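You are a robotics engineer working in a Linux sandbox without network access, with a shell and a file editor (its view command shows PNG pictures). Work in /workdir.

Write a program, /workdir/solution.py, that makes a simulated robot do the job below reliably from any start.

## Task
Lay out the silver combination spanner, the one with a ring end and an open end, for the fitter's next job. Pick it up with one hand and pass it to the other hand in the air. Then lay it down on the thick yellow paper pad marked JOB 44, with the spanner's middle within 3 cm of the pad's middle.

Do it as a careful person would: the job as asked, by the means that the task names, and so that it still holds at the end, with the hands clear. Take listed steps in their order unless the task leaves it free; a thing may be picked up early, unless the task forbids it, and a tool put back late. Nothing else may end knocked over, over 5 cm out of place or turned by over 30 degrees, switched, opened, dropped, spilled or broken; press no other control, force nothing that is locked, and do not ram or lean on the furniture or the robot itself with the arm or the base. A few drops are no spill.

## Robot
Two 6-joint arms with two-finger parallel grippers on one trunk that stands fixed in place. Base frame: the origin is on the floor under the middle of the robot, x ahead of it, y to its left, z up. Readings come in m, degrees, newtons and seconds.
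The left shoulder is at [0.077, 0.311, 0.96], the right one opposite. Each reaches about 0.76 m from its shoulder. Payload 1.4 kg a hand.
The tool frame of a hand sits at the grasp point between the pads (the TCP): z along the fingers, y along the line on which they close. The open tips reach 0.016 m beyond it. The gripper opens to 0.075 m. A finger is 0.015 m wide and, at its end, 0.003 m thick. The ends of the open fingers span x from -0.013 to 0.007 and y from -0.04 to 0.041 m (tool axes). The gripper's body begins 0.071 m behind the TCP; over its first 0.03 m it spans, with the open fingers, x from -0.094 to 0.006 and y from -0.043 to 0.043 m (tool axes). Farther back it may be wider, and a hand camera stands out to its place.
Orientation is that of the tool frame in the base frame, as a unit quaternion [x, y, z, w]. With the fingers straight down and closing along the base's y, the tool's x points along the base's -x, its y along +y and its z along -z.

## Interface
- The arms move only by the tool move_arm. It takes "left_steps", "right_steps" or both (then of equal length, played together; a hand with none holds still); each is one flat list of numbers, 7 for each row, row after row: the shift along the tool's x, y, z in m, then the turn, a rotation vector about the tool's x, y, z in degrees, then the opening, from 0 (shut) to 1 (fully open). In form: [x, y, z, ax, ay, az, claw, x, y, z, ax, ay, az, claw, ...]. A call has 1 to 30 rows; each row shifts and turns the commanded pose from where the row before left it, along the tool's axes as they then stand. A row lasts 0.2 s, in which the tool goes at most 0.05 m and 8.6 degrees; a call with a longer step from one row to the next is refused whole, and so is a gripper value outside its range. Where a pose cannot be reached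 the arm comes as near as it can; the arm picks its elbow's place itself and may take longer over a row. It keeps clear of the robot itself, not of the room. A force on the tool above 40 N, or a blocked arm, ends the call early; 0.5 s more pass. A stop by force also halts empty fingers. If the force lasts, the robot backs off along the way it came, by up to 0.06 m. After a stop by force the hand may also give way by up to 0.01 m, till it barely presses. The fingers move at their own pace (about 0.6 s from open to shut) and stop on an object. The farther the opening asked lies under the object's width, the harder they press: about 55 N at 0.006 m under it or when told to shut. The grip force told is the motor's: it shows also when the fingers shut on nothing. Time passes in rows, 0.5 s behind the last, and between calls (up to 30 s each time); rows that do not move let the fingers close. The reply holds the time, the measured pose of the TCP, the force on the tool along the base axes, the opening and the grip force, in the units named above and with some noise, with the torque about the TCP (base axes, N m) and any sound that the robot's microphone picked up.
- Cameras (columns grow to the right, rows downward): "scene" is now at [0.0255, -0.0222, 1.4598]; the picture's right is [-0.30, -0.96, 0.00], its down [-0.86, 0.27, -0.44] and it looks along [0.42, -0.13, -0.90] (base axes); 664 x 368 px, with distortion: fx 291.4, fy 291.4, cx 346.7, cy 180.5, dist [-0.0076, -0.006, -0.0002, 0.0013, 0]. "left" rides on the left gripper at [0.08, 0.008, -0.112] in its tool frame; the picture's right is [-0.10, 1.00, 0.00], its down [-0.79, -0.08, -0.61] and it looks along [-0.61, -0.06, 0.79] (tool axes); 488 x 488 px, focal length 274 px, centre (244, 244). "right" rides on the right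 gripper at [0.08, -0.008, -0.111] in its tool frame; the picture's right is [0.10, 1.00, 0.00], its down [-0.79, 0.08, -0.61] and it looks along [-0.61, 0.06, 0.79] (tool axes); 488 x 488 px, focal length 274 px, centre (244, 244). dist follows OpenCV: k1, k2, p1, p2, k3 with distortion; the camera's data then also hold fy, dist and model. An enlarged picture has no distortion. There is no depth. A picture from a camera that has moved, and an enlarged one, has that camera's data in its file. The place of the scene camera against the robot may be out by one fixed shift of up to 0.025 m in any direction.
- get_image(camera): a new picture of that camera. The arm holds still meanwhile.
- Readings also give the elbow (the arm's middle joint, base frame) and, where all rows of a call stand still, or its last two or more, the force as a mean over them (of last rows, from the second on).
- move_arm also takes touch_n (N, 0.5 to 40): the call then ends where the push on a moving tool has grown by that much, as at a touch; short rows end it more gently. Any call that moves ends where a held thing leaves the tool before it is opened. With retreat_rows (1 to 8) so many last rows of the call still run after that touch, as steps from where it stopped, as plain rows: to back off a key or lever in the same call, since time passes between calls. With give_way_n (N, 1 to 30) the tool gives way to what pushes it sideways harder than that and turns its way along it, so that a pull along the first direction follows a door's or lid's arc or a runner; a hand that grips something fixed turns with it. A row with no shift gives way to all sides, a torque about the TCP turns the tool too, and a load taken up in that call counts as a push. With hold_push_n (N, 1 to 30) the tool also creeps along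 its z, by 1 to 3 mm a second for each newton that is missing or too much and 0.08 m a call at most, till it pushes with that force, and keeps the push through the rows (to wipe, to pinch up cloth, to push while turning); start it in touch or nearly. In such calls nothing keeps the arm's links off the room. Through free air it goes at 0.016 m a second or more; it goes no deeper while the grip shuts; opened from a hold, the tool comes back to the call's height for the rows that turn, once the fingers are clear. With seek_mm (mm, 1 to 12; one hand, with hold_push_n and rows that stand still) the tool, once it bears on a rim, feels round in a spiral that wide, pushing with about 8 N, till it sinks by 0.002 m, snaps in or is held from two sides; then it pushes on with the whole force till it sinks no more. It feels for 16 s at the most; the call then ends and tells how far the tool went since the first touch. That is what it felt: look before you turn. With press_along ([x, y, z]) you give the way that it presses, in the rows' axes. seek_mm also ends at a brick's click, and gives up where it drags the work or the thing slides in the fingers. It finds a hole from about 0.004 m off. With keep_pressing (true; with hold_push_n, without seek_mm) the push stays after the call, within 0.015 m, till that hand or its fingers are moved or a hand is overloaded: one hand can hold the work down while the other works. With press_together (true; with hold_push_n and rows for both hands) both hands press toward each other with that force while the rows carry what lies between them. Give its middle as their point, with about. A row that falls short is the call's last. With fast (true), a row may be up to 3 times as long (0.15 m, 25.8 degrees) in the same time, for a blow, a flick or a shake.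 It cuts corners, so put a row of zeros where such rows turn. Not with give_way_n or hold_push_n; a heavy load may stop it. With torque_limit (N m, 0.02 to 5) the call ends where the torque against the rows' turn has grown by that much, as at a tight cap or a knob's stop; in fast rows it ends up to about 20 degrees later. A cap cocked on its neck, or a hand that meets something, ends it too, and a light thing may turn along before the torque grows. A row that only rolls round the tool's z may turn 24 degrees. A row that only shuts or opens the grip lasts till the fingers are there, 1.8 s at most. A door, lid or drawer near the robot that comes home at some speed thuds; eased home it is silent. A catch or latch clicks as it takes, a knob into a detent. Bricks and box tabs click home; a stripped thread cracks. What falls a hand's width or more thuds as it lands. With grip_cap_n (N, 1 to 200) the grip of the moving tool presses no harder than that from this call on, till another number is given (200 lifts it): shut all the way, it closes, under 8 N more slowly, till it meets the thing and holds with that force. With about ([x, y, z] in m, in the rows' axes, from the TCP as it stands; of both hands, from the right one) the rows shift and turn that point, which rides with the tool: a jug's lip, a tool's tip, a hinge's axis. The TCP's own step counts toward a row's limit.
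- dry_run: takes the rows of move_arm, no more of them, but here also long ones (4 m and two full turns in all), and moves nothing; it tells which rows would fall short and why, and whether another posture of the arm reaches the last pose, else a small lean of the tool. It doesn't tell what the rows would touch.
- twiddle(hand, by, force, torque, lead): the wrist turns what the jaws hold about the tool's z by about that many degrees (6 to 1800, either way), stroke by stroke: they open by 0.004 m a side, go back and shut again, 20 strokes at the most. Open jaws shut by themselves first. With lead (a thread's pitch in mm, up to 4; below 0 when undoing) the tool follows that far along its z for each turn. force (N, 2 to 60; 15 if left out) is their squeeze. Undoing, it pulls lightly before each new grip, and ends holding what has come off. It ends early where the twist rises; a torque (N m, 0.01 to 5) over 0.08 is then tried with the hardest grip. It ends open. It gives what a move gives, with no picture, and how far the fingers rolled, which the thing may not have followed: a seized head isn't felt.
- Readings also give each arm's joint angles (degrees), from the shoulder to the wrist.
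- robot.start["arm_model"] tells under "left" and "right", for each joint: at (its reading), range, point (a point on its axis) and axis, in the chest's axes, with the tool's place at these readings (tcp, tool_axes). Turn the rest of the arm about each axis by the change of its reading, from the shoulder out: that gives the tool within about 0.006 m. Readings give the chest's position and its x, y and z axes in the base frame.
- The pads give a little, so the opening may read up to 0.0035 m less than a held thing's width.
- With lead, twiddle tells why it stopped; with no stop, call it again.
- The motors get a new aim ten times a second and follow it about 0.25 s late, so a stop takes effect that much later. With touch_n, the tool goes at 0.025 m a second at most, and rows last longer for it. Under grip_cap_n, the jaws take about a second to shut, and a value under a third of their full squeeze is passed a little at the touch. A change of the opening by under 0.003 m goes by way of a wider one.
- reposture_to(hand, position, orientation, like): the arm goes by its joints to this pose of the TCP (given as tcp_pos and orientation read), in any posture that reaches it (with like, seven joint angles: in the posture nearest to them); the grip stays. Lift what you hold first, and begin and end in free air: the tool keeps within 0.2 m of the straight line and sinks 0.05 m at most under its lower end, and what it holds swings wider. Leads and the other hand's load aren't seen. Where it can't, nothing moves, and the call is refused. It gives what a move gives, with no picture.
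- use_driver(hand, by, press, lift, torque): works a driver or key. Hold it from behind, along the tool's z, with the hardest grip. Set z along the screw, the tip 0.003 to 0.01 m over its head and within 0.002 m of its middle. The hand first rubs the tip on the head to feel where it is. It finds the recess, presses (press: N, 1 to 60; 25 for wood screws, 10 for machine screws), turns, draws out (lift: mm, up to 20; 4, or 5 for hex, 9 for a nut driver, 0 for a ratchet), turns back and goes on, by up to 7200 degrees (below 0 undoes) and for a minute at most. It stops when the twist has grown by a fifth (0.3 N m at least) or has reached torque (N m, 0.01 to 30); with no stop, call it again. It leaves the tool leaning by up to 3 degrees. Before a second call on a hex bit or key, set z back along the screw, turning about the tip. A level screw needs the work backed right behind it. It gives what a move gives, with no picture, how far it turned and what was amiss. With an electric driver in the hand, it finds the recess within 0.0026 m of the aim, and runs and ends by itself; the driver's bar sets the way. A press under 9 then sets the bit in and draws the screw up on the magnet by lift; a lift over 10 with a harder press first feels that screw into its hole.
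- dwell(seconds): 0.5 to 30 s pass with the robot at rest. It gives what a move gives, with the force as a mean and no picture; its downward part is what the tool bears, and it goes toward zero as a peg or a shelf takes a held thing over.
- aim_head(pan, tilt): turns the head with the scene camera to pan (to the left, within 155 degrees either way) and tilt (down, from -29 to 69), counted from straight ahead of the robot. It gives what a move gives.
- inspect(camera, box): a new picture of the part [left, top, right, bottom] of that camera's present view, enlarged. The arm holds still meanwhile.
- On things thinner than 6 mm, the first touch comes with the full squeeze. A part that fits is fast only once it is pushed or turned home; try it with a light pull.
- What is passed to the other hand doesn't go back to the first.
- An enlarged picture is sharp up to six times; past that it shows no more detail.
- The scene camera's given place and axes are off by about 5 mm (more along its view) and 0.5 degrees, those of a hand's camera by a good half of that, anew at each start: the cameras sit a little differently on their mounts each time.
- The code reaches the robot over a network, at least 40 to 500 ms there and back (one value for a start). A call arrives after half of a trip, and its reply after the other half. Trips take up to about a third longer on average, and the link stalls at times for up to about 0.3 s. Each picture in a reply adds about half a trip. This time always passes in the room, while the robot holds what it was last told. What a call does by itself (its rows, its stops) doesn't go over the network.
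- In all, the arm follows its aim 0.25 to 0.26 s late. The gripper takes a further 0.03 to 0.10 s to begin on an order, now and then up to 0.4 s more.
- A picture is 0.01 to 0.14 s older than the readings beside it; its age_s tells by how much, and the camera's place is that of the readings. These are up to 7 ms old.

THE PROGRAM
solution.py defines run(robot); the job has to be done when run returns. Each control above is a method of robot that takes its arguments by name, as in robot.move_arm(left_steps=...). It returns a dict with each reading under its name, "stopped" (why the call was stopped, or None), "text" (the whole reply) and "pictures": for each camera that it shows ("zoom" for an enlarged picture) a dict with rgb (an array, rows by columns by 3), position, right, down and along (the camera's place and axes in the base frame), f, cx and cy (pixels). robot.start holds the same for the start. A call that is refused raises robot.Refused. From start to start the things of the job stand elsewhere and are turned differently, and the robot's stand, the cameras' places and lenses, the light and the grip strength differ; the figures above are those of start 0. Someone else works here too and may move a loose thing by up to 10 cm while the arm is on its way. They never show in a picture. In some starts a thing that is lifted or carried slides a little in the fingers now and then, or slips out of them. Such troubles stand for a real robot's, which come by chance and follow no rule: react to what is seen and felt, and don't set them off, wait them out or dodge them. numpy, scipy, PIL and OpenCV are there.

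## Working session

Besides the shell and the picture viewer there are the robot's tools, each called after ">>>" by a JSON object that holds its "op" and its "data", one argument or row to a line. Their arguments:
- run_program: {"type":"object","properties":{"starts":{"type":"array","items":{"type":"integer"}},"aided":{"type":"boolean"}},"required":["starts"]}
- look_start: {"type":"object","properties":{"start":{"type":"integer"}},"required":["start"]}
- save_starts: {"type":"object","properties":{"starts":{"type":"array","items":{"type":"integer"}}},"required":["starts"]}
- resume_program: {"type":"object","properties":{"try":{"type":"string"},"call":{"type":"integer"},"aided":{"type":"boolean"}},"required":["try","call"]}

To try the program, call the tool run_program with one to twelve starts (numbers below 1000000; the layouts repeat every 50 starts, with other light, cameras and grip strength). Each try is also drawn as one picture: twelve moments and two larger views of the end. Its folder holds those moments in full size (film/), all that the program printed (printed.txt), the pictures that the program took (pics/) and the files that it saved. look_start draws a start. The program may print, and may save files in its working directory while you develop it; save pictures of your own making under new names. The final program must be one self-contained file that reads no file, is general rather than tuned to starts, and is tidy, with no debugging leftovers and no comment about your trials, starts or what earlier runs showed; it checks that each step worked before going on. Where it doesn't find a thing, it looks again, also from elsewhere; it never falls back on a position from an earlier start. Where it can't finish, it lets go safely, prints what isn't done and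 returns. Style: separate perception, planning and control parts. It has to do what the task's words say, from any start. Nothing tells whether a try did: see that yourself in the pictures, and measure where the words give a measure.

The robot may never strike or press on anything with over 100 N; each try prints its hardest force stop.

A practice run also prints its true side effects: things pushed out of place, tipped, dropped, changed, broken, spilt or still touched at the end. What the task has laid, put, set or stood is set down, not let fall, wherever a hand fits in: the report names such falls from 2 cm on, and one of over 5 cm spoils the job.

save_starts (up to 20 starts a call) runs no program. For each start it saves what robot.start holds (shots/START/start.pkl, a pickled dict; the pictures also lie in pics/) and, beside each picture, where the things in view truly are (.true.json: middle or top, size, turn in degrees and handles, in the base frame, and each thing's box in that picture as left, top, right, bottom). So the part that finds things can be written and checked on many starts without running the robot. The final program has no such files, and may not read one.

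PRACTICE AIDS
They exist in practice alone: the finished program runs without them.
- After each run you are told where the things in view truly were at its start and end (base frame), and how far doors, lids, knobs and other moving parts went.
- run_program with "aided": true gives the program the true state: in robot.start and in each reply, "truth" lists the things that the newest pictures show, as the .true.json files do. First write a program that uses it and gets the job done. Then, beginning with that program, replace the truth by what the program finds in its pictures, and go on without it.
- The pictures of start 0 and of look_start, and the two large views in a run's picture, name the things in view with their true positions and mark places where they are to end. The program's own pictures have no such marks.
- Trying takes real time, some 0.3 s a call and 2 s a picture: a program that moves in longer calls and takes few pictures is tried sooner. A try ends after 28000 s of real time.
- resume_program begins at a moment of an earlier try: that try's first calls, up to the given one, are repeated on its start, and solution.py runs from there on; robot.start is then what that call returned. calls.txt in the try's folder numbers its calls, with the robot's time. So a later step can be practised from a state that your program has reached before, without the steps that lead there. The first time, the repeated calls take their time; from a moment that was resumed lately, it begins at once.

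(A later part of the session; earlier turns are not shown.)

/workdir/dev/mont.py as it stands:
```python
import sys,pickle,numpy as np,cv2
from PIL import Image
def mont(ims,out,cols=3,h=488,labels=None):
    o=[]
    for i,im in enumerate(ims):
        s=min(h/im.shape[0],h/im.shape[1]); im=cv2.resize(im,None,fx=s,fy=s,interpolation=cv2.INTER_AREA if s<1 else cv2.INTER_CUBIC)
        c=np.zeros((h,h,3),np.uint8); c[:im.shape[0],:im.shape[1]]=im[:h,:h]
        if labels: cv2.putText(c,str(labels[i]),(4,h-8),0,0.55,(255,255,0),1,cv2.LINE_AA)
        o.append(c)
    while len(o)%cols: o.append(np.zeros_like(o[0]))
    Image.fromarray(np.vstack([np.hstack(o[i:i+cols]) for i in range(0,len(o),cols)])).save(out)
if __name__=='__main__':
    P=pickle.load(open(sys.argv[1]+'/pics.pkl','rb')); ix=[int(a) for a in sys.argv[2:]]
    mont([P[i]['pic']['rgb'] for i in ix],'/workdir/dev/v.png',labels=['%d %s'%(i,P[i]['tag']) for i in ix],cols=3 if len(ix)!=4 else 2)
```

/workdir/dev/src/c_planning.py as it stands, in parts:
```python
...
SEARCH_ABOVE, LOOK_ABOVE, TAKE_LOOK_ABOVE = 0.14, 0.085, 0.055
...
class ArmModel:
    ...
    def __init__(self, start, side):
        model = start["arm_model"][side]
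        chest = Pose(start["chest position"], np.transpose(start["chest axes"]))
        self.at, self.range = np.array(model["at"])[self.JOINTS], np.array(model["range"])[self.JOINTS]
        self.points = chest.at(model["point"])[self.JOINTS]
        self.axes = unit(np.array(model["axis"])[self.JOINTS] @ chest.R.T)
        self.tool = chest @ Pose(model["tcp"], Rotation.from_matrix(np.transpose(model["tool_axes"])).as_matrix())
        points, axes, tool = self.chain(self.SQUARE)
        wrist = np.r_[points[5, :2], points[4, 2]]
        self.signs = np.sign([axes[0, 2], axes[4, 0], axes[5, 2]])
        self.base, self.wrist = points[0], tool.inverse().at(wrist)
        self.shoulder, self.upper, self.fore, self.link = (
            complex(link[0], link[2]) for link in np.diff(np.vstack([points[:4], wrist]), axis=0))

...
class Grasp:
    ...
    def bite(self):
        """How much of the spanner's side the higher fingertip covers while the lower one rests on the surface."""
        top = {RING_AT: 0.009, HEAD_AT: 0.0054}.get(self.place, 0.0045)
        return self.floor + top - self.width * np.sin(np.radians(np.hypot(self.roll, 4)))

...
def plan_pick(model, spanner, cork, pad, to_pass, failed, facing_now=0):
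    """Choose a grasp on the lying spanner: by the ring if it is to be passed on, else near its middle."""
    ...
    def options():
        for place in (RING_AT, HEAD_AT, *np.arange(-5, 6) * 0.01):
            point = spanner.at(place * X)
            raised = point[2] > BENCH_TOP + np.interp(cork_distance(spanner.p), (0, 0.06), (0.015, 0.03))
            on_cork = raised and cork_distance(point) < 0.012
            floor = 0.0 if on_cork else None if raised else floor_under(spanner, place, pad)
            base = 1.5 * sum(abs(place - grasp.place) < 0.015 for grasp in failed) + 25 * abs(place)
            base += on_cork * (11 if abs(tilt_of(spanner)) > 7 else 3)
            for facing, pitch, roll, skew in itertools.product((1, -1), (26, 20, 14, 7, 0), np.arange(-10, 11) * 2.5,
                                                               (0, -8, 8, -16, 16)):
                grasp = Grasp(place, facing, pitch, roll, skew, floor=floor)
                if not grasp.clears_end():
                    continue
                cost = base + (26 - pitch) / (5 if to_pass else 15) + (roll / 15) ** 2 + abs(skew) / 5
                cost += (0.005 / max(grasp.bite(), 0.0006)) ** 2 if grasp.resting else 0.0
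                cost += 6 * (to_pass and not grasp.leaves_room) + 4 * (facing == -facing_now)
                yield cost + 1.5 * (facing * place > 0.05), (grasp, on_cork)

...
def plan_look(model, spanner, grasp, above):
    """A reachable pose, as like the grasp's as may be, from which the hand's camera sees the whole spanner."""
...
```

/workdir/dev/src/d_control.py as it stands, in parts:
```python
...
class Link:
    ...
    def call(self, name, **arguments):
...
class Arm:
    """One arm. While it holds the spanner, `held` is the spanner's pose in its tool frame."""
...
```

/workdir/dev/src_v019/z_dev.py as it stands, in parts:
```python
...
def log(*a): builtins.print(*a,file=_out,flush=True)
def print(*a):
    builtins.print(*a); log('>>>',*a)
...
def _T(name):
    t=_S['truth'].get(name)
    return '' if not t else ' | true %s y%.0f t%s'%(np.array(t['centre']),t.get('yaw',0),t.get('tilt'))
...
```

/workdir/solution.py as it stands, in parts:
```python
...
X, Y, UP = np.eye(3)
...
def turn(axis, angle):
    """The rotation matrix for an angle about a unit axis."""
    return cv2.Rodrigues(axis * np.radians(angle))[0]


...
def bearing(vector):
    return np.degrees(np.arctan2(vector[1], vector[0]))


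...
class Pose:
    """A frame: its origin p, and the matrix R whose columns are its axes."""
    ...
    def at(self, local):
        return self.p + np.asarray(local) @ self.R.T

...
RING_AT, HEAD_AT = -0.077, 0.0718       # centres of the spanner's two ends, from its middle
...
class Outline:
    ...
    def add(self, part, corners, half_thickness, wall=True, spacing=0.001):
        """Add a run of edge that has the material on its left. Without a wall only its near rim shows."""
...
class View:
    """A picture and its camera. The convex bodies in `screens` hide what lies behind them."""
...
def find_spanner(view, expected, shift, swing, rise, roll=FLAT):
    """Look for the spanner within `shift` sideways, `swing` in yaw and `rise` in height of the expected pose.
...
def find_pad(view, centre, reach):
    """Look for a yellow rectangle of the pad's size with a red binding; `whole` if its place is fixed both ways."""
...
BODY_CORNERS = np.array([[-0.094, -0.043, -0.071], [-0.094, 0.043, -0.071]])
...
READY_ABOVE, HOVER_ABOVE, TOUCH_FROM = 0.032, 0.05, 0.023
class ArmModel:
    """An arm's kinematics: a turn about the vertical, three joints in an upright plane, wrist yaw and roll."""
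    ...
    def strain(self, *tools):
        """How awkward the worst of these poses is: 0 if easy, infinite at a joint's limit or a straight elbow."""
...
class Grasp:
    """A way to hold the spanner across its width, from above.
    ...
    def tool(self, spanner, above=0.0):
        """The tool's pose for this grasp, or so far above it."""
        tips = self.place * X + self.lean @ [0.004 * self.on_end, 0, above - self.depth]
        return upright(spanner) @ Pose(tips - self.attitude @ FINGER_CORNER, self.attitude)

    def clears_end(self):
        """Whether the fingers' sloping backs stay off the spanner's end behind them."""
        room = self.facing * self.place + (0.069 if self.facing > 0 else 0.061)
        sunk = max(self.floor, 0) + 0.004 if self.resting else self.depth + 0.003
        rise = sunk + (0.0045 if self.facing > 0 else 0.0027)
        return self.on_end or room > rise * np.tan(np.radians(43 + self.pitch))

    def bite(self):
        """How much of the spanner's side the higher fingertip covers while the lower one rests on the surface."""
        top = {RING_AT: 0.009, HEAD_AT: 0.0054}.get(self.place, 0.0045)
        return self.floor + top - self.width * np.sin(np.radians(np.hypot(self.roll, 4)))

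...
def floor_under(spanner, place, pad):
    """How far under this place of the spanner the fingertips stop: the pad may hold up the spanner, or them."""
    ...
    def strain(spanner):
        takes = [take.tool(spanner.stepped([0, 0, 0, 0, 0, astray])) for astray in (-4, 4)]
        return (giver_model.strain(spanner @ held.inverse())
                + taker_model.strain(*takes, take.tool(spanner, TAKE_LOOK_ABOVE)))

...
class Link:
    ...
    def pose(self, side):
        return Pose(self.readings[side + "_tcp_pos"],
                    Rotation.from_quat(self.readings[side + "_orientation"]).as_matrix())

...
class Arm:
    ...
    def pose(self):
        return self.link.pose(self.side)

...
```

>>> {"op": "run_program", "data": {
  "starts": [30,31,32,33,34,35,36,37,38,39]
}}

```text
start 30: the program ran to its end; ended at 111 s after 44 calls; force stops 0; side effects: none; picture: runs/025_start30/film.png
truly, at the start (base frame, m): spanner middle [0.58, 0.15, 0.792], turned -90.0 degrees; job card pad middle [0.654, -0.047, 0.764], turned -21.0 degrees; nut driver middle [0.508, 0.43, 0.775], turned -90.0 degrees; sponge middle [0.5, 0.77, 0.776]; sanding block middle [0.58, 0.15, 0.775], turned -90.0 degrees
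truly, at the end (base frame, m): spanner middle [0.654, -0.044, 0.77], turned -95.0 degrees; job card pad middle [0.652, -0.043, 0.764], turned -21.0 degrees; nut driver middle [0.508, 0.43, 0.775], turned -90.0 degrees; sponge middle [0.5, 0.77, 0.776]
truly, parts that move: gauge slider slides from 0 (shut) to 98 (open) mm: 0 at the start, 0 to 0 on the way, 0 at the end; parts scale tare button slides from 0 (shut) to 2 (open) mm: -0 at the start, -0 to -0 on the way, -0 at the end
The spanner's middle lies 0.2 cm from the pad's.
Done: the spanner was passed from the left hand to the right and lies on the pad.

start 31: the program ran to its end; ended at 109 s after 42 calls; force stops 0; side effects: none; picture: runs/025_start31/film.png
truly, at the start (base frame, m): spanner middle [0.58, 0.15, 0.792], turned -90.0 degrees; job card pad middle [0.493, -0.16, 0.764], turned 99.0 degrees; nut driver middle [0.511, 0.43, 0.775], turned -90.0 degrees; sponge middle [0.5, 0.77, 0.776]
truly, at the end (base frame, m): spanner middle [0.5, -0.157, 0.772], turned -100.0 degrees; job card pad middle [0.501, -0.154, 0.764], turned 98.0 degrees; nut driver middle [0.511, 0.43, 0.775], turned -90.0 degrees; sponge middle [0.5, 0.77, 0.776]
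truly, parts that move: gauge slider slides from 0 (shut) to 98 (open) mm: 0 at the start, 0 to 0 on the way, 0 at the end
The spanner's middle lies 0.5 cm from the pad's.
Done: the spanner was passed from the left hand to the right and lies on the pad.

start 32: the program ran to its end; ended at 122 s after 40 calls; force stops 0; side effects: none; picture: runs/025_start32/film.png
truly, at the start (base frame, m): spanner middle [0.58, 0.05, 0.792], turned -90.0 degrees; job card pad middle [0.534, -0.244, 0.764], turned 112.0 degrees; nut driver middle [0.55, 0.389, 0.775], turned -90.0 degrees; sponge middle [0.5, 0.67, 0.776]; sanding block middle [0.58, 0.05, 0.775], turned -90.0 degrees
truly, at the end (base frame, m): spanner middle [0.536, -0.245, 0.77], turned -112.0 degrees; job card pad middle [0.532, -0.237, 0.764], turned 111.0 degrees; nut driver middle [0.55, 0.389, 0.775], turned -90.0 degrees; sponge middle [0.5, 0.67, 0.776]
truly, parts that move: gauge slider slides from 0 (shut) to 98 (open) mm: 0 at the start, 0 to 0 on the way, 0 at the end
The spanner's middle lies 0.9 cm from the pad's.
Done: the spanner was passed from the left hand to the right and lies on the pad.

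start 33: the program ran to its end; ended at 111 s after 39 calls; force stops 0; side effects: none; picture: runs/025_start33/film.png
truly, at the start (base frame, m): spanner middle [0.58, 0.1, 0.792], turned -90.0 degrees; job card pad middle [0.46, -0.113, 0.764], turned 81.0 degrees; sanding block middle [0.58, 0.1, 0.775], turned -90.0 degrees; nut driver middle [0.589, 0.38, 0.775], turned -90.0 degrees
truly, at the end (base frame, m): spanner middle [0.47, -0.106, 0.771], turned -94.0 degrees; job card pad middle [0.459, -0.104, 0.764], turned 81.0 degrees; nut driver middle [0.589, 0.38, 0.775], turned -90.0 degrees; sponge middle [0.5, 0.72, 0.776]
truly, parts that move: gauge slider slides from 0 (shut) to 98 (open) mm: 0 at the start, 0 to 0 on the way, 0 at the end
The spanner's middle lies 1.0 cm from the pad's.
Done: the spanner was passed from the left hand to the right and lies on the pad.

start 34: the program ran to its end; ended at 126 s after 43 calls; force stops 0; side effects: none; picture: runs/025_start34/film.png
truly, at the start (base frame, m): spanner middle [0.58, 0.15, 0.792], turned -90.0 degrees; job card pad middle [0.556, -0.083, 0.764], turned 30.0 degrees; nut driver middle [0.55, 0.46, 0.775], turned -90.0 degrees; sanding block middle [0.58, 0.15, 0.775], turned -90.0 degrees; sponge middle [0.5, 0.77, 0.776]
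truly, at the end (base frame, m): spanner middle [0.561, -0.079, 0.77], turned -94.0 degrees; job card pad middle [0.554, -0.079, 0.764], turned 30.0 degrees; nut driver middle [0.55, 0.46, 0.775], turned -90.0 degrees; sponge middle [0.5, 0.77, 0.776]
truly, parts that move: gauge slider slides from 0 (shut) to 98 (open) mm: 0 at the start, 0 to 0 on the way, 0 at the end
The spanner's middle lies 0.6 cm from the pad's.
Done: the spanner was passed from the left hand to the right and lies on the pad.

start 35: the program ran to its end; ended at 114 s after 42 calls; force stops 0; side effects: none; picture: runs/025_start35/film.png
truly, at the start (base frame, m): spanner middle [0.58, 0.15, 0.792], turned -90.0 degrees; job card pad middle [0.479, -0.03, 0.764], turned -24.0 degrees; sanding block middle [0.58, 0.15, 0.775], turned -90.0 degrees; nut driver middle [0.505, 0.43, 0.775], turned -90.0 degrees
truly, at the end (base frame, m): spanner middle [0.545, -0.09, 0.77], turned -97.0 degrees; job card pad middle [0.546, -0.089, 0.764], turned -26.0 degrees; nut driver middle [0.505, 0.43, 0.775], turned -90.0 degrees; sponge middle [0.5, 0.77, 0.776]
truly, parts that move: gauge slider slides from 0 (shut) to 98 (open) mm: 0 at the start, 0 to 0 on the way, 0 at the end
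The spanner's middle lies 0.3 cm from the pad's.
Done: the spanner was passed from the left hand to the right and lies on the pad.

start 36: the program ran to its end; ended at 340 s after 102 calls; force stops 0; side effects: none; picture: runs/025_start36/film.png
truly, at the start (base frame, m): spanner middle [0.58, 0.1, 0.792], turned -90.0 degrees; job card pad middle [0.593, -0.051, 0.764], turned 173.0 degrees; sanding block middle [0.58, 0.1, 0.775], turned -90.0 degrees; nut driver middle [0.55, 0.448, 0.775], turned -90.0 degrees
truly, at the end (base frame, m): spanner middle [0.712, -0.118, 0.77], turned -92.0 degrees; job card pad middle [0.662, -0.111, 0.764], turned 173.0 degrees; nut driver middle [0.55, 0.448, 0.775], turned -90.0 degrees; sponge middle [0.5, 0.72, 0.776]
truly, parts that move: gauge slider slides from 0 (shut) to 98 (open) mm: 0 at the start, 0 to 0 on the way, 0 at the end; other half of the number five blank turns from 0 (shut) to 90 (open) degrees: -0 at the start, -0 to -0 on the way, -0 at the end; other half of the number six blank turns from 0 (shut) to 90 (open) degrees: -0 at the start, -0 to -0 on the way, -0 at the end; other half of the number four blank turns from 0 (shut) to 90 (open) degrees: -0 at the start, -0 to -0 on the way, -0 at the end
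Setback: the left arm's move ended early: stopped in row 11 (left hand): the held thing left the tool; the commanded pose is now the measured one.
Setback: the right arm's move ended early: stopped in row 7 (right hand): the held thing left the tool; the commanded pose is now the measured one.
Setback: the right arm can't reach that far.
Setback: the right fingers did not shut on the spanner.
Setback: the right hand can't reach the spanner.
Setback: the right hand can't reach the spanner.
Setback: the right hand can't reach the spanner.
Setback: the right hand can't reach the spanner.
Setback: the right hand can't reach the spanner.
Setback: the right hand can't reach the spanner.
Not done: the spanner is not known to lie on the middle of the pad.

start 37: the program ran to its end; ended at 115 s after 41 calls; force stops 0; side effects: none; picture: runs/025_start37/film.png
truly, at the start (base frame, m): spanner middle [0.58, 0.1, 0.792], turned -90.0 degrees; job card pad middle [0.649, -0.092, 0.764], turned -31.0 degrees; sanding block middle [0.58, 0.1, 0.775], turned -90.0 degrees
truly, at the end (base frame, m): spanner middle [0.653, -0.087, 0.77], turned -101.0 degrees; job card pad middle [0.648, -0.087, 0.764], turned -31.0 degrees; sponge middle [0.5, 0.72, 0.776]
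truly, parts that move: gauge slider slides from 0 (shut) to 98 (open) mm: 0 at the start, 0 to 0 on the way, 0 at the end; other half of the number five blank turns from 0 (shut) to 90 (open) degrees: -0 at the start, -0 to -0 on the way, -0 at the end
The spanner's middle lies 0.3 cm from the pad's.
Done: the spanner was passed from the left hand to the right and lies on the pad.

start 38: the program ran to its end; ended at 103 s after 40 calls; force stops 0; side effects: none; picture: runs/025_start38/film.png
truly, at the start (base frame, m): spanner middle [0.58, 0.15, 0.792], turned -90.0 degrees; job card pad middle [0.486, -0.004, 0.764], turned 91.0 degrees; sanding block middle [0.58, 0.15, 0.775], turned -90.0 degrees; nut driver middle [0.461, 0.43, 0.775], turned -90.0 degrees
truly, at the end (base frame, m): spanner middle [0.484, 0.006, 0.77], turned -82.0 degrees; job card pad middle [0.48, 0.002, 0.764], turned 91.0 degrees; nut driver middle [0.461, 0.43, 0.775], turned -90.0 degrees; sponge middle [0.5, 0.77, 0.776]
truly, parts that move: gauge slider slides from 0 (shut) to 98 (open) mm: 0 at the start, 0 to 0 on the way, 0 at the end
The spanner's middle lies 0.4 cm from the pad's.
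Done: the spanner was passed from the left hand to the right and lies on the pad.

start 39: the program ran to its end; ended at 128 s after 48 calls; force stops 0; side effects: none; picture: runs/025_start39/film.png
truly, at the start (base frame, m): spanner middle [0.58, 0.15, 0.792], turned -90.0 degrees; job card pad middle [0.481, -0.101, 0.764], turned -141.0 degrees; nut driver middle [0.462, 0.43, 0.775], turned -90.0 degrees; sponge middle [0.5, 0.77, 0.776]
truly, at the end (base frame, m): spanner middle [0.479, -0.097, 0.77], turned -94.0 degrees; job card pad middle [0.48, -0.095, 0.764], turned -141.0 degrees; nut driver middle [0.462, 0.43, 0.775], turned -90.0 degrees
truly, parts that move: gauge slider slides from 0 (shut) to 98 (open) mm: 0 at the start, 0 to 0 on the way, 0 at the end
The spanner's middle lies 0.2 cm from the pad's.
Done: the spanner was passed from the left hand to the right and lies on the pad.
```

View /workdir/runs/025_start36/film.png

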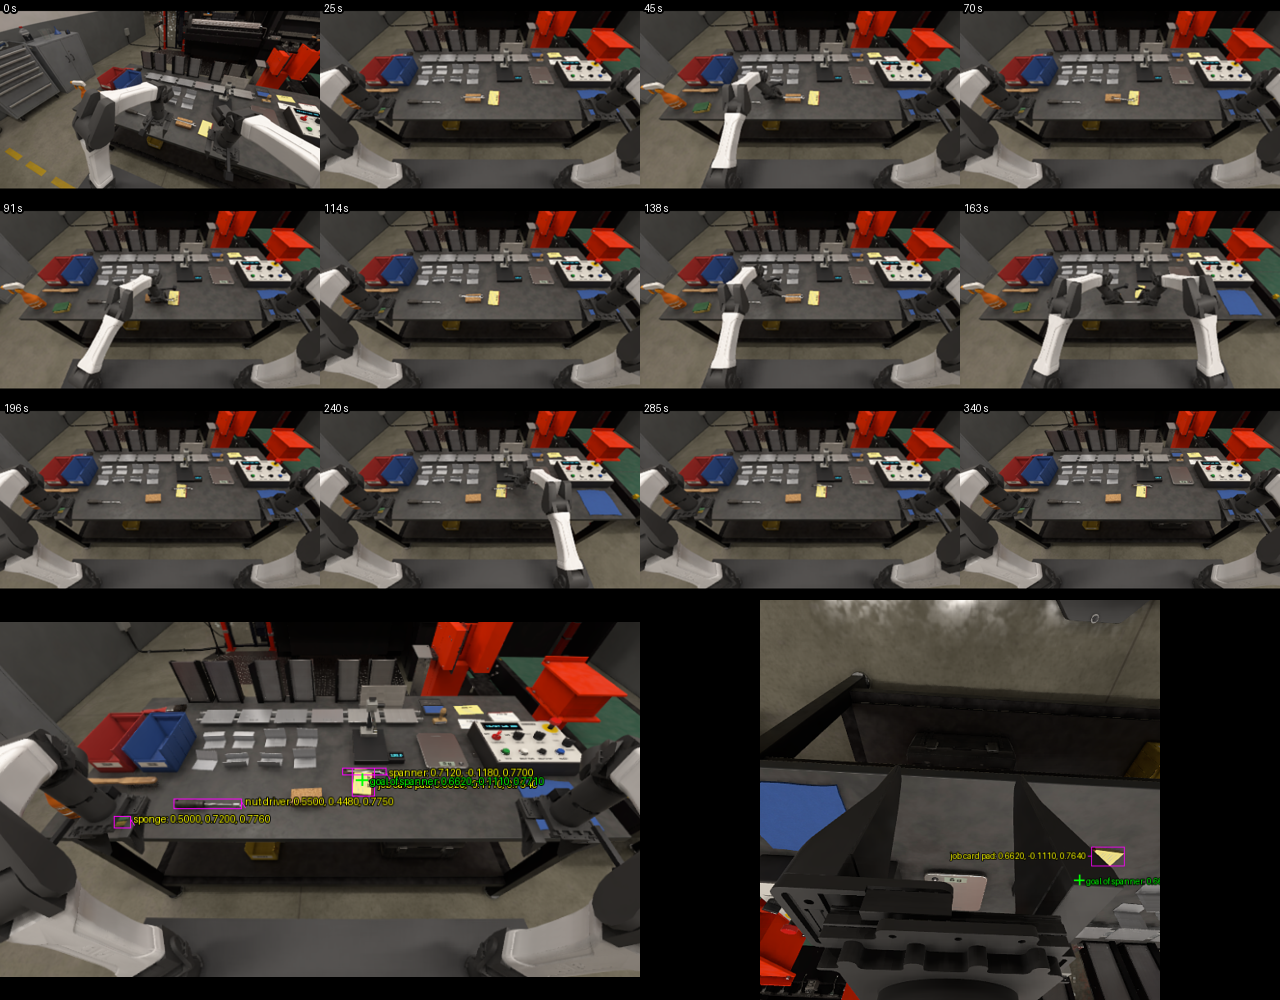

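```bash
cd /workdir; sed -n 45,103p runs/025_start36/calls.txt | tr '\n' ';'; echo; ls runs/025_start36/pics | grep png | tr '\n' ' '; cat dev/src/x_resume.py
```

```text
45 137.9 s get_image;46 139.7 s move_arm;47 141.2 s move_arm;48 142.2 s move_arm;49 144.4 s move_arm;50 146.0 s move_arm;51 147.3 s move_arm;52 150.8 s move_arm;53 154.9 s move_arm;54 156.7 s move_arm;55 156.9 s get_image;56 160.1 s move_arm;57 161.4 s move_arm;58 163.1 s move_arm;59 165.8 s move_arm;60 167.1 s move_arm;61 168.8 s move_arm;62 173.1 s move_arm;63 175.2 s move_arm;64 175.3 s get_image;65 178.5 s move_arm;66 179.7 s move_arm;67 181.4 s move_arm;68 185.8 s move_arm;69 186.0 s inspect;70 196.0 s inspect;71 202.9 s move_arm;72 203.1 s get_image;73 208.4 s move_arm;74 208.6 s get_image;75 211.2 s move_arm;76 216.2 s move_arm;77 216.4 s inspect;78 226.0 s inspect;79 232.3 s move_arm;80 232.4 s get_image;81 237.8 s move_arm;82 238.0 s get_image;83 239.8 s move_arm;84 240.9 s move_arm;85 242.9 s move_arm;86 245.7 s move_arm;87 246.9 s move_arm;88 249.8 s move_arm;89 251.0 s move_arm;90 255.5 s move_arm;91 255.6 s inspect;92 266.9 s inspect;93 269.9 s inspect;94 281.7 s inspect;95 284.7 s inspect;96 296.0 s inspect;97 299.3 s inspect;98 312.8 s inspect;99 316.6 s inspect;100 327.0 s inspect;101 329.7 s inspect;102 339.9 s inspect;
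000_left.png 000_right.png 000_scene.png 005_scene.png 006_zoom.png 007_zoom.png 011_left.png 014_left.png 026_zoom.png 027_zoom.png 031_left.png 034_left.png 041_left.png 054_zoom.png 055_zoom.png 058_left.png 061_left.png 073_right.png 084_right.png 090_zoom.png 091_zoom.png 094_right.png 097_right.png 100_zoom.png 101_zoom.png 104_right.png 106_right.png 117_zoom.png 118_zoom.png 119_zoom.png 121_zoom.png 122_zoom.png 124_zoom.png 125_zoom.png 126_zoom.png 128_zoom.png 129_zoom.png 130_zoom.png 132_zoom.png 
_AM={'left': {'at': [-29.18, 4.85, 0.0, 99.07, 75.75, 90.56, -28.99], 'range': [[-148.0, 173.0], [-88.0, 118.0], [0.0, 0.0], [2.0, 175.0], [-88.0, 88.0], [2.0, 178.0], [-118.0, 118.0]], 'point': [[0.06, 0.3, -0.0409], [0.0775, 0.3097, 0.0], [0.0775, 0.3097, 0.0], [0.097, 0.3206, 0.2631], [0.3172, 0.4436, 0.2623], [0.352, 0.4631, 0.1886], [0.3176, 0.4442, 0.153]], 'axis': [[0.0, 0.0, -1.0], [-0.4876, 0.8731, 0.0], [0.0, 0.0, 0.0], [-0.4876, 0.8731, 0.0], [-0.4876, 0.8731, 0.0], [0.873, 0.4876, 0.0057], [-0.0002, -0.0112, 0.9999]], 'slides': [False, False, False, False, False, False, False], 'tcp': [0.2736, 0.4456, 0.022], 'tool_axes': [[-1.0, -0.0034, -0.0003], [-0.0034, 0.9999, 0.0112], [0.0002, 0.0112, -0.9999]]}, 'right': {'at': [14.92, 11.39, 0.0, 92.53, 76.05, 90.28, 14.9], 'range': [[-148.0, 173.0], [-88.0, 118.0], [0.0, 0.0], [2.0, 175.0], [-88.0, 88.0], [2.0, 178.0], [-118.0, 118.0]], 'point': [[0.06, -0.3, -0.0409], [0.0793, -0.2948, 0.0], [0.0793, -0.2948, 0.0], [0.1297, -0.2814, 0.2588], [0.3735, -0.2164, 0.2581], [0.4117, -0.2063, 0.1841], [0.3736, -0.2166, 0.1488]], 'axis': [[0.0, 0.0, 1.0], [-0.2575, 0.9663, 0.0], [0.0, 0.0, 0.0], [-0.2575, 0.9663, 0.0], [-0.2575, 0.9663, 0.0], [-0.9663, -0.2575, -0.0005], [0.0017, -0.0046, -1.0]], 'slides': [False, False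, False, False, False, False, False], 'tcp': [0.3298, -0.2172, 0.0177], 'tool_axes': [[-1.0, -0.0004, -0.0017], [-0.0004, 1.0, -0.0046], [0.0017, -0.0046, -1.0]]}}
_init=Job.__init__
def _i(s,robot):
    robot.start.setdefault('arm_model',_AM); _init(s,robot); s.passed=True; s.last_place=np.array([.68,-.195,.83]); s.pass_depths=[.55]
Job.__init__=_i
```

```bash
cd /workdir; python3 - <<'E'
import sys,json; sys.path.insert(0,'dev'); sys.path.insert(0,'.')
from mont import mont
from PIL import Image; import numpy as np
P='runs/025_start36/pics/'
n=['084_right','091_zoom','094_right','097_right','106_right','118_zoom']
mont([np.array(Image.open(P+a+'.png').convert('RGB')) for a in n],'dev/v.png',cols=3,labels=n)
print(open(P+'094_right.json').read()[:600])
from solution import *
for a in ['094_right','104_right']:
    j=json.load(open(P+a+'.json')); j['rgb']=np.array(Image.open(P+a+'.png').convert('RGB'))
    try:
        v=View(j); s=find_spanner(v,Pose([0.70,-0.115,0.77],turn(UP,-92)),0.05,16,0.025); print(a,s.pose.p,bearing(s.pose.R[:,0]))
        p=find_pad(v,np.array([.66,-.11,.768]),(0.16,0.16)); print(p.pose.p)
    except Exception as e: print(a,repr(e))
E
```

```text
{"position": [0.6141, -0.2026, 0.9995], "right": [-0.8007, -0.4434, -0.4029], "down": [-0.5802, 0.7414, 0.3373], "along": [0.1491, 0.5039, -0.8508], "f": 273.7, "cx": 244.0, "cy": 244.0, "age_s": 0.046}
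094_right [ 0.68449402 -0.12488893  0.75948616] -82.14369201055986
[ 0.6608692  -0.11697371  0.76144957]
104_right [ 0.6792863  -0.11678349  0.76079333] -82.31330976590861
[ 0.65728192 -0.10805144  0.75723491]
```

View /workdir/dev/v.png

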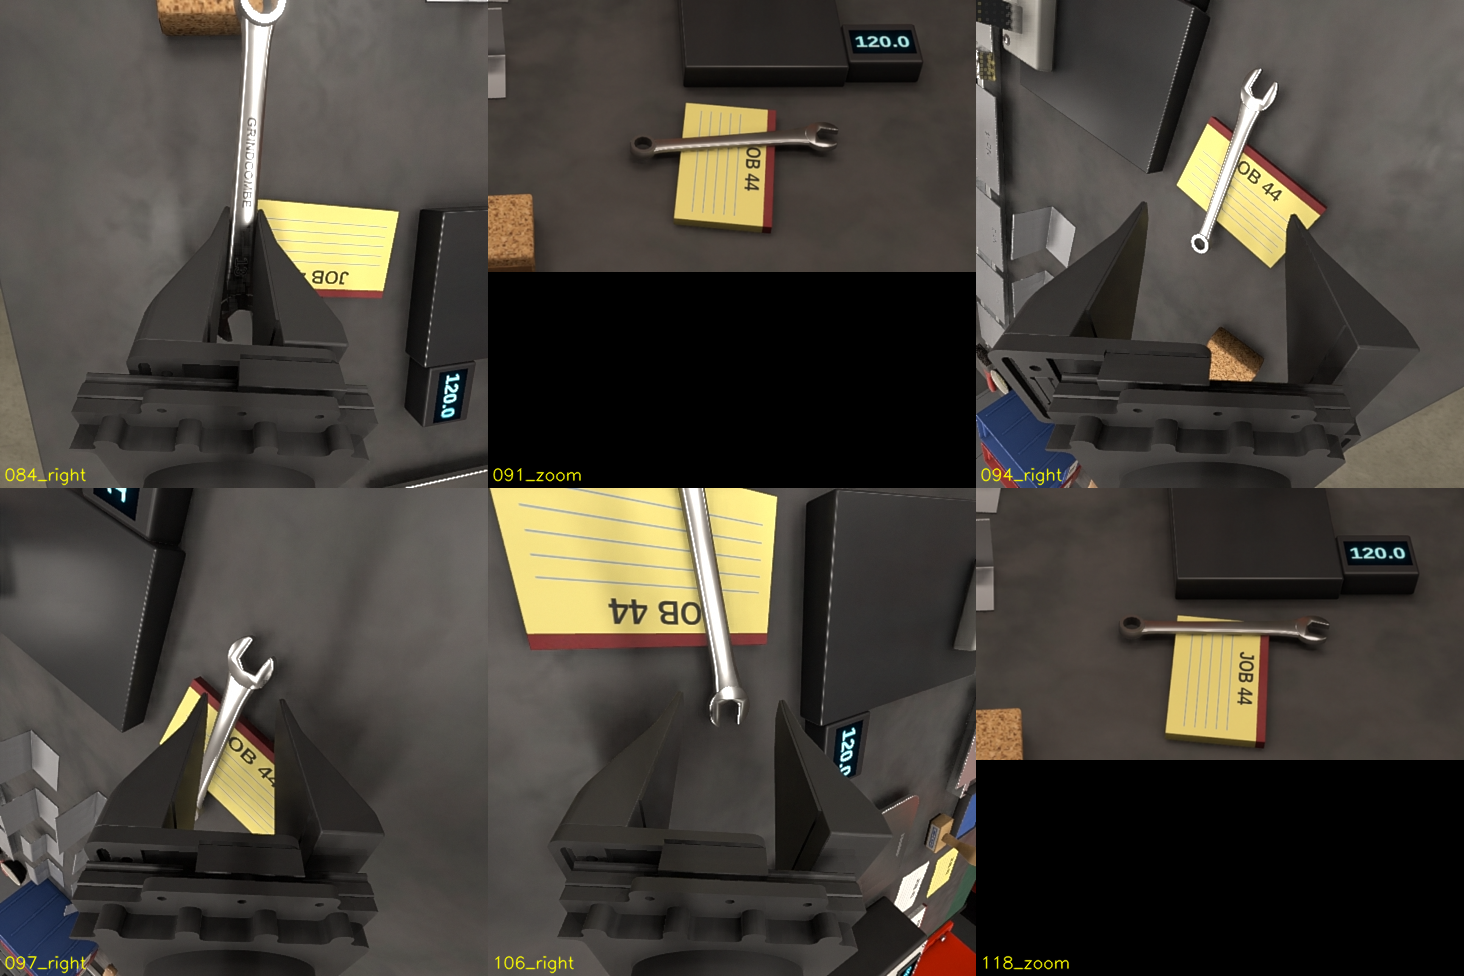

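```bash
cd /workdir; cat > dev/t23.py <<'E'
import sys,pickle,itertools; sys.path.insert(0,'.')
from solution import *
np.set_printoptions(precision=3,suppress=True)
st=pickle.load(open('runs/024_start205/calls.pkl','rb'))[0][2]
m=ArmModel(st,'right')
cases={'36a':((0.682,-0.12,-82),(0.66,-0.112,173)),'36b':((0.712,-0.118,-92),(0.662,-0.111,173)),'69a':((0.723,-0.189,-110),(0.707,-0.198,-90)),'69b':((0.739,-0.186,-108),(0.702,-0.194,-94))}
for k,(s,p) in cases.items():
    sp=Pose([s[0],s[1],0.769],turn(UP,s[2])); pad=Pose([p[0],p[1],0.768],turn(UP,p[2]))
    out=[]
    for place in (RING_AT,HEAD_AT,*np.arange(-6,7)*0.01):
        floor=floor_under(sp,place,pad)
        for facing,pitch,skew in itertools.product((1,-1),(32,26,20,14,7,0),(0,-8,8,-16,16,-24,24,-32,32)):
            if abs(skew)>16 and place not in (RING_AT,HEAD_AT): continue
            for roll in sorted(np.arange(-16,17)*2.5,key=abs):
                g=Grasp(place,facing,pitch,roll,skew,floor=floor)
                if not g.clears_end(): break
                c=m.strain(g.tool(sp),g.tool(sp,READY_ABOVE))
                if c<1.0:
                    t=g.tool(sp,0.008)
                    out.append((g.bite(),place,facing,pitch,roll,skew,floor,c,t.at(BODY_CORNERS)[:,2].min())); break
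    print(k)
    seen=set()
    for o in sorted(out,reverse=True):
        if o[8]<0.78 or (o[1],o[2],abs(o[5])>16) in seen: continue
        seen.add((o[1],o[2],abs(o[5])>16)); print('  bite %.4f place %.3f f%d p%d r%.1f sk%d floor %.4f strain %.1f body %.3f'%o)
        if len(seen)>6: break
E
python3 dev/t23.py
```

```text
36a
  bite 0.0094 place -0.077 f-1 p26 r22.5 sk-16 floor 0.0080 strain 0.7 body 0.784
  bite 0.0080 place -0.060 f-1 p26 r22.5 sk-16 floor 0.0080 strain 0.1 body 0.784
  bite 0.0072 place -0.077 f1 p20 r30.0 sk32 floor 0.0080 strain 0.5 body 0.788
  bite 0.0058 place -0.077 f1 p7 r35.0 sk16 floor 0.0080 strain 0.4 body 0.803
  bite 0.0053 place 0.050 f1 p20 r27.5 sk16 floor 0.0080 strain 0.1 body 0.791
  bite 0.0051 place -0.077 f-1 p0 r37.5 sk24 floor 0.0080 strain 0.0 body 0.809
  bite 0.0050 place 0.060 f1 p14 r25.0 sk16 floor 0.0080 strain 0.8 body 0.804
36b
  bite 0.0057 place -0.060 f-1 p20 r35.0 sk-8 floor 0.0080 strain 0.6 body 0.783
  bite 0.0044 place -0.077 f-1 p14 r40.0 sk-8 floor 0.0080 strain 0.9 body 0.786
  bite 0.0036 place 0.050 f1 p7 r35.0 sk16 floor 0.0080 strain 0.3 body 0.803
  bite 0.0030 place 0.060 f1 p0 r32.5 sk16 floor 0.0080 strain 0.5 body 0.816
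  bite 0.0023 place 0.072 f-1 p26 r22.5 sk-16 floor 0.0080 strain 0.6 body 0.784
  bite 0.0001 place 0.072 f1 p20 r27.5 sk32 floor 0.0080 strain 0.3 body 0.791
  bite -0.0017 place 0.040 f-1 p26 r22.5 sk-16 floor -0.0010 strain 1.0 body 0.784
69a
  bite -0.0015 place 0.030 f-1 p26 r22.5 sk0 floor -0.0010 strain 0.4 body 0.784
  bite -0.0016 place 0.000 f-1 p26 r25.0 sk0 floor -0.0010 strain 0.9 body 0.782
  bite -0.0017 place 0.040 f-1 p26 r22.5 sk0 floor -0.0010 strain 0.1 body 0.784
  bite -0.0018 place 0.010 f-1 p26 r25.0 sk0 floor -0.0010 strain 0.2 body 0.782
  bite -0.0019 place 0.020 f-1 p26 r25.0 sk0 floor -0.0010 strain 0.0 body 0.782
  bite -0.0023 place -0.020 f-1 p20 r30.0 sk0 floor -0.0010 strain 0.7 body 0.788
  bite -0.0024 place -0.010 f-1 p20 r30.0 sk0 floor -0.0010 strain 0.3 body 0.788
69b
  bite -0.0029 place 0.020 f-1 p20 r30.0 sk0 floor -0.0010 strain 1.0 body 0.788
  bite -0.0030 place 0.000 f-1 p20 r32.5 sk0 floor -0.0010 strain 0.9 body 0.785
  bite -0.0031 place 0.030 f-1 p20 r30.0 sk0 floor -0.0010 strain 0.3 body 0.788
  bite -0.0032 place 0.010 f-1 p20 r32.5 sk0 floor -0.0010 strain 0.2 body 0.785
  bite -0.0032 place 0.040 f-1 p20 r30.0 sk0 floor -0.0010 strain 0.0 body 0.788
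  bite -0.0033 place -0.010 f-1 p20 r35.0 sk0 floor -0.0010 strain 0.2 body 0.783
  bite -0.0036 place -0.020 f-1 p14 r37.5 sk0 floor -0.0010 strain 0.4 body 0.789
```

```bash
cd /workdir; cp -r dev/src dev/src_v025; python3 - <<'E'
p='dev/src/c_planning.py'; s=open(p).read()
old="np.hypot(self.roll, 4)"; new="np.hypot(1.15 * self.roll, 4)"
assert old in s; s=s.replace(old,new)
old="np.arange(-10, 11) * 2.5,\n"; new="np.arange(-15, 16) * 2.5,\n"
assert old in s; s=s.replace(old,new)
old="for place in (RING_AT, HEAD_AT, *np.arange(-5, 6) * 0.01):"; new="for place in (RING_AT, HEAD_AT, *np.arange(-6, 6) * 0.01):"
assert old in s; s=s.replace(old,new)
open(p,'w').write(s)
import pickle
st=pickle.load(open('runs/024_start205/calls.pkl','rb'))[0][2]
print(st['chest position'])
E
python3 - <<'E'
import re
s=open('/workdir/dev/src/x_resume.py').read()
s=s.replace("np.array([.68,-.195,.83])","np.array([.66,-.12,.83])")
s+='''
_sh=Arm.shut_on
def _s(s,w):
    s.link.call('get_image',camera=s.side); log('   true before shut',_T('spanner')); _sh(s,w); s.link.call('get_image',camera=s.side); log('   true after shut',_T('spanner'))
Arm.shut_on=_s
'''
open('/workdir/dev/src/x_resume.py','w').write(s)
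E
dev/build.sh x_resume.py; cat > dev/t24.py <<'E'
import sys,pickle,itertools,time; sys.path.insert(0,'.')
src=''.join(open('dev/src/'+f).read() for f in ('a_geometry.py','b_perception.py','c_planning.py')); exec(src)
st=pickle.load(open('runs/024_start205/calls.pkl','rb'))[0][2]
m=ArmModel(st,'right')
cases={'36a':((0.682,-0.12,-82),(0.66,-0.112,173)),'36b':((0.712,-0.118,-92),(0.662,-0.111,173)),'69a':((0.723,-0.189,-110),(0.707,-0.198,-90)),'69b':((0.739,-0.186,-108),(0.702,-0.194,-94))}
for k,(s,p) in cases.items():
  for z in (0.76,0.769):
    sp=Pose([s[0],s[1],z],turn(UP,s[2])); pad=Pose([p[0],p[1],0.768],turn(UP,p[2])); t=time.time()
    g=plan_pick(m,sp,np.empty((0,3)),pad,False,[])
    print(k,z,g and 'place %.3f f%d p%d r%.1f sk%d bite %.4f'%(g.place,g.facing,g.pitch,g.roll,g.skew,g.bite()),'%.1fs'%(time.time()-t), g and plan_look(m,sp,g,LOOK_ABOVE) is not None)
E
python3 dev/t24.py
```

```text
[0.0001, -0.0001, 0.9599]
36a 0.76 place 0.050 f1 p0 r30.0 sk0 bite 0.0037 1.0s True
36a 0.769 place 0.050 f1 p0 r30.0 sk0 bite 0.0037 0.7s True
36b 0.76 place 0.050 f1 p0 r32.5 sk16 bite 0.0031 1.1s True
36b 0.769 place 0.050 f1 p0 r32.5 sk16 bite 0.0031 1.0s True
69a 0.76 place -0.077 f-1 p26 r37.5 sk0 bite 0.0036 1.1s True
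69a 0.769 place -0.077 f-1 p26 r37.5 sk0 bite 0.0036 1.1s True
69b 0.76 place 0.072 f-1 p7 r30.0 sk0 bite -0.0118 2.1s True
69b 0.769 place 0.072 f-1 p14 r27.5 sk0 bite -0.0107 1.8s True
```

>>> {"op": "resume_program", "data": {
  "try": "025_start36",
  "call": 68,
  "aided": true
}}

```text
start 36: the program ran to its end; ended at 258 s after 33 calls; force stops 0; side effects: none; picture: runs/026_start36/film.png
truly, at the start (base frame, m): spanner middle [0.58, 0.1, 0.792], turned -90.0 degrees; job card pad middle [0.593, -0.051, 0.764], turned 173.0 degrees; sanding block middle [0.58, 0.1, 0.775], turned -90.0 degrees; nut driver middle [0.55, 0.448, 0.775], turned -90.0 degrees
truly, at the end (base frame, m): spanner middle [0.666, -0.106, 0.77], turned -108.0 degrees; job card pad middle [0.664, -0.112, 0.764], turned 173.0 degrees; nut driver middle [0.55, 0.448, 0.775], turned -90.0 degrees; sponge middle [0.5, 0.72, 0.776]
truly, parts that move: gauge slider slides from 0 (shut) to 98 (open) mm: 0 at the start, 0 to 0 on the way, 0 at the end; parts scale tare button slides from 0 (shut) to 2 (open) mm: -0 at the start, -0 to -0 on the way, -0 at the end
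The spanner's middle lies 0.4 cm from the pad's.
Done: the spanner was passed from the left hand to the right and lies on the pad.
```

>>> {"op": "resume_program", "data": {
  "try": "025_start36",
  "call": 90,
  "aided": true
}}

```text
start 36: the program ran to its end; ended at 329 s after 32 calls; force stops 0; side effects: none; picture: runs/027_start36/film.png
truly, at the start (base frame, m): spanner middle [0.58, 0.1, 0.792], turned -90.0 degrees; job card pad middle [0.593, -0.051, 0.764], turned 173.0 degrees; sanding block middle [0.58, 0.1, 0.775], turned -90.0 degrees; nut driver middle [0.55, 0.448, 0.775], turned -90.0 degrees
truly, at the end (base frame, m): spanner middle [0.666, -0.106, 0.77], turned -109.0 degrees; job card pad middle [0.664, -0.112, 0.764], turned 173.0 degrees; nut driver middle [0.55, 0.448, 0.775], turned -90.0 degrees; sponge middle [0.5, 0.72, 0.776]
truly, parts that move: gauge slider slides from 0 (shut) to 98 (open) mm: 0 at the start, 0 to 0 on the way, 0 at the end; other half of the number five blank turns from 0 (shut) to 90 (open) degrees: -0 at the start, -0 to -0 on the way, -0 at the end; other half of the number six blank turns from 0 (shut) to 90 (open) degrees: -0 at the start, -0 to -0 on the way, -0 at the end; other half of the number four blank turns from 0 (shut) to 90 (open) degrees: -0 at the start, -0 to -0 on the way, -0 at the end; parts scale tare button slides from 0 (shut) to 2 (open) mm: -0 at the start, -0 to -0 on the way, -0 at the end
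The spanner's middle lies 0.5 cm from the pad's.
Done: the spanner was passed from the left hand to the right and lies on the pad.
```

>>> {"op": "resume_program", "data": {
  "try": "021_start69",
  "call": 52,
  "aided": true
}}

```text
start 69: the program ran to its end; ended at 293 s after 45 calls; force stops 0; side effects: none; picture: runs/028_start69/film.png
truly, at the start (base frame, m): spanner middle [0.63, 0.1, 0.792], turned -90.0 degrees; job card pad middle [0.696, -0.196, 0.764], turned -89.0 degrees; sanding block middle [0.63, 0.1, 0.775], turned -90.0 degrees; nut driver middle [0.6, 0.412, 0.775], turned -90.0 degrees
truly, at the end (base frame, m): spanner middle [0.763, -0.202, 0.764], turned -88.0 degrees; job card pad middle [0.703, -0.193, 0.764], turned -91.0 degrees; nut driver middle [0.6, 0.412, 0.775], turned -90.0 degrees; sponge middle [0.55, 0.72, 0.776]
truly, parts that move: gauge slider slides from 0 (shut) to 98 (open) mm: 0 at the start, 0 to 0 on the way, 0 at the end; other half of the number five blank turns from 0 (shut) to 90 (open) degrees: -0 at the start, -0 to -0 on the way, -0 at the end; bend key slides from 0 (shut) to 5 (open) mm: -0 at the start, -0 to -0 on the way, -0 at the end; other half of the number six blank turns from 0 (shut) to 90 (open) degrees: -0 at the start, -0 to -0 on the way, -0 at the end; control switch turns from -45 (shut) to 45 (open) degrees: 45 at the start, 45 to 45 on the way, 45 at the end
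Setback: the right fingers did not shut on the spanner.
Setback: the right fingers did not shut on the spanner.
Setback: the right hand can't reach the spanner.
Setback: the right hand can't reach the spanner.
Setback: the right hand can't reach the spanner.
Setback: the right hand can't reach the spanner.
Setback: the right hand can't reach the spanner.
Setback: the right hand can't reach the spanner.
Not done: the spanner is not known to lie on the middle of the pad.
```

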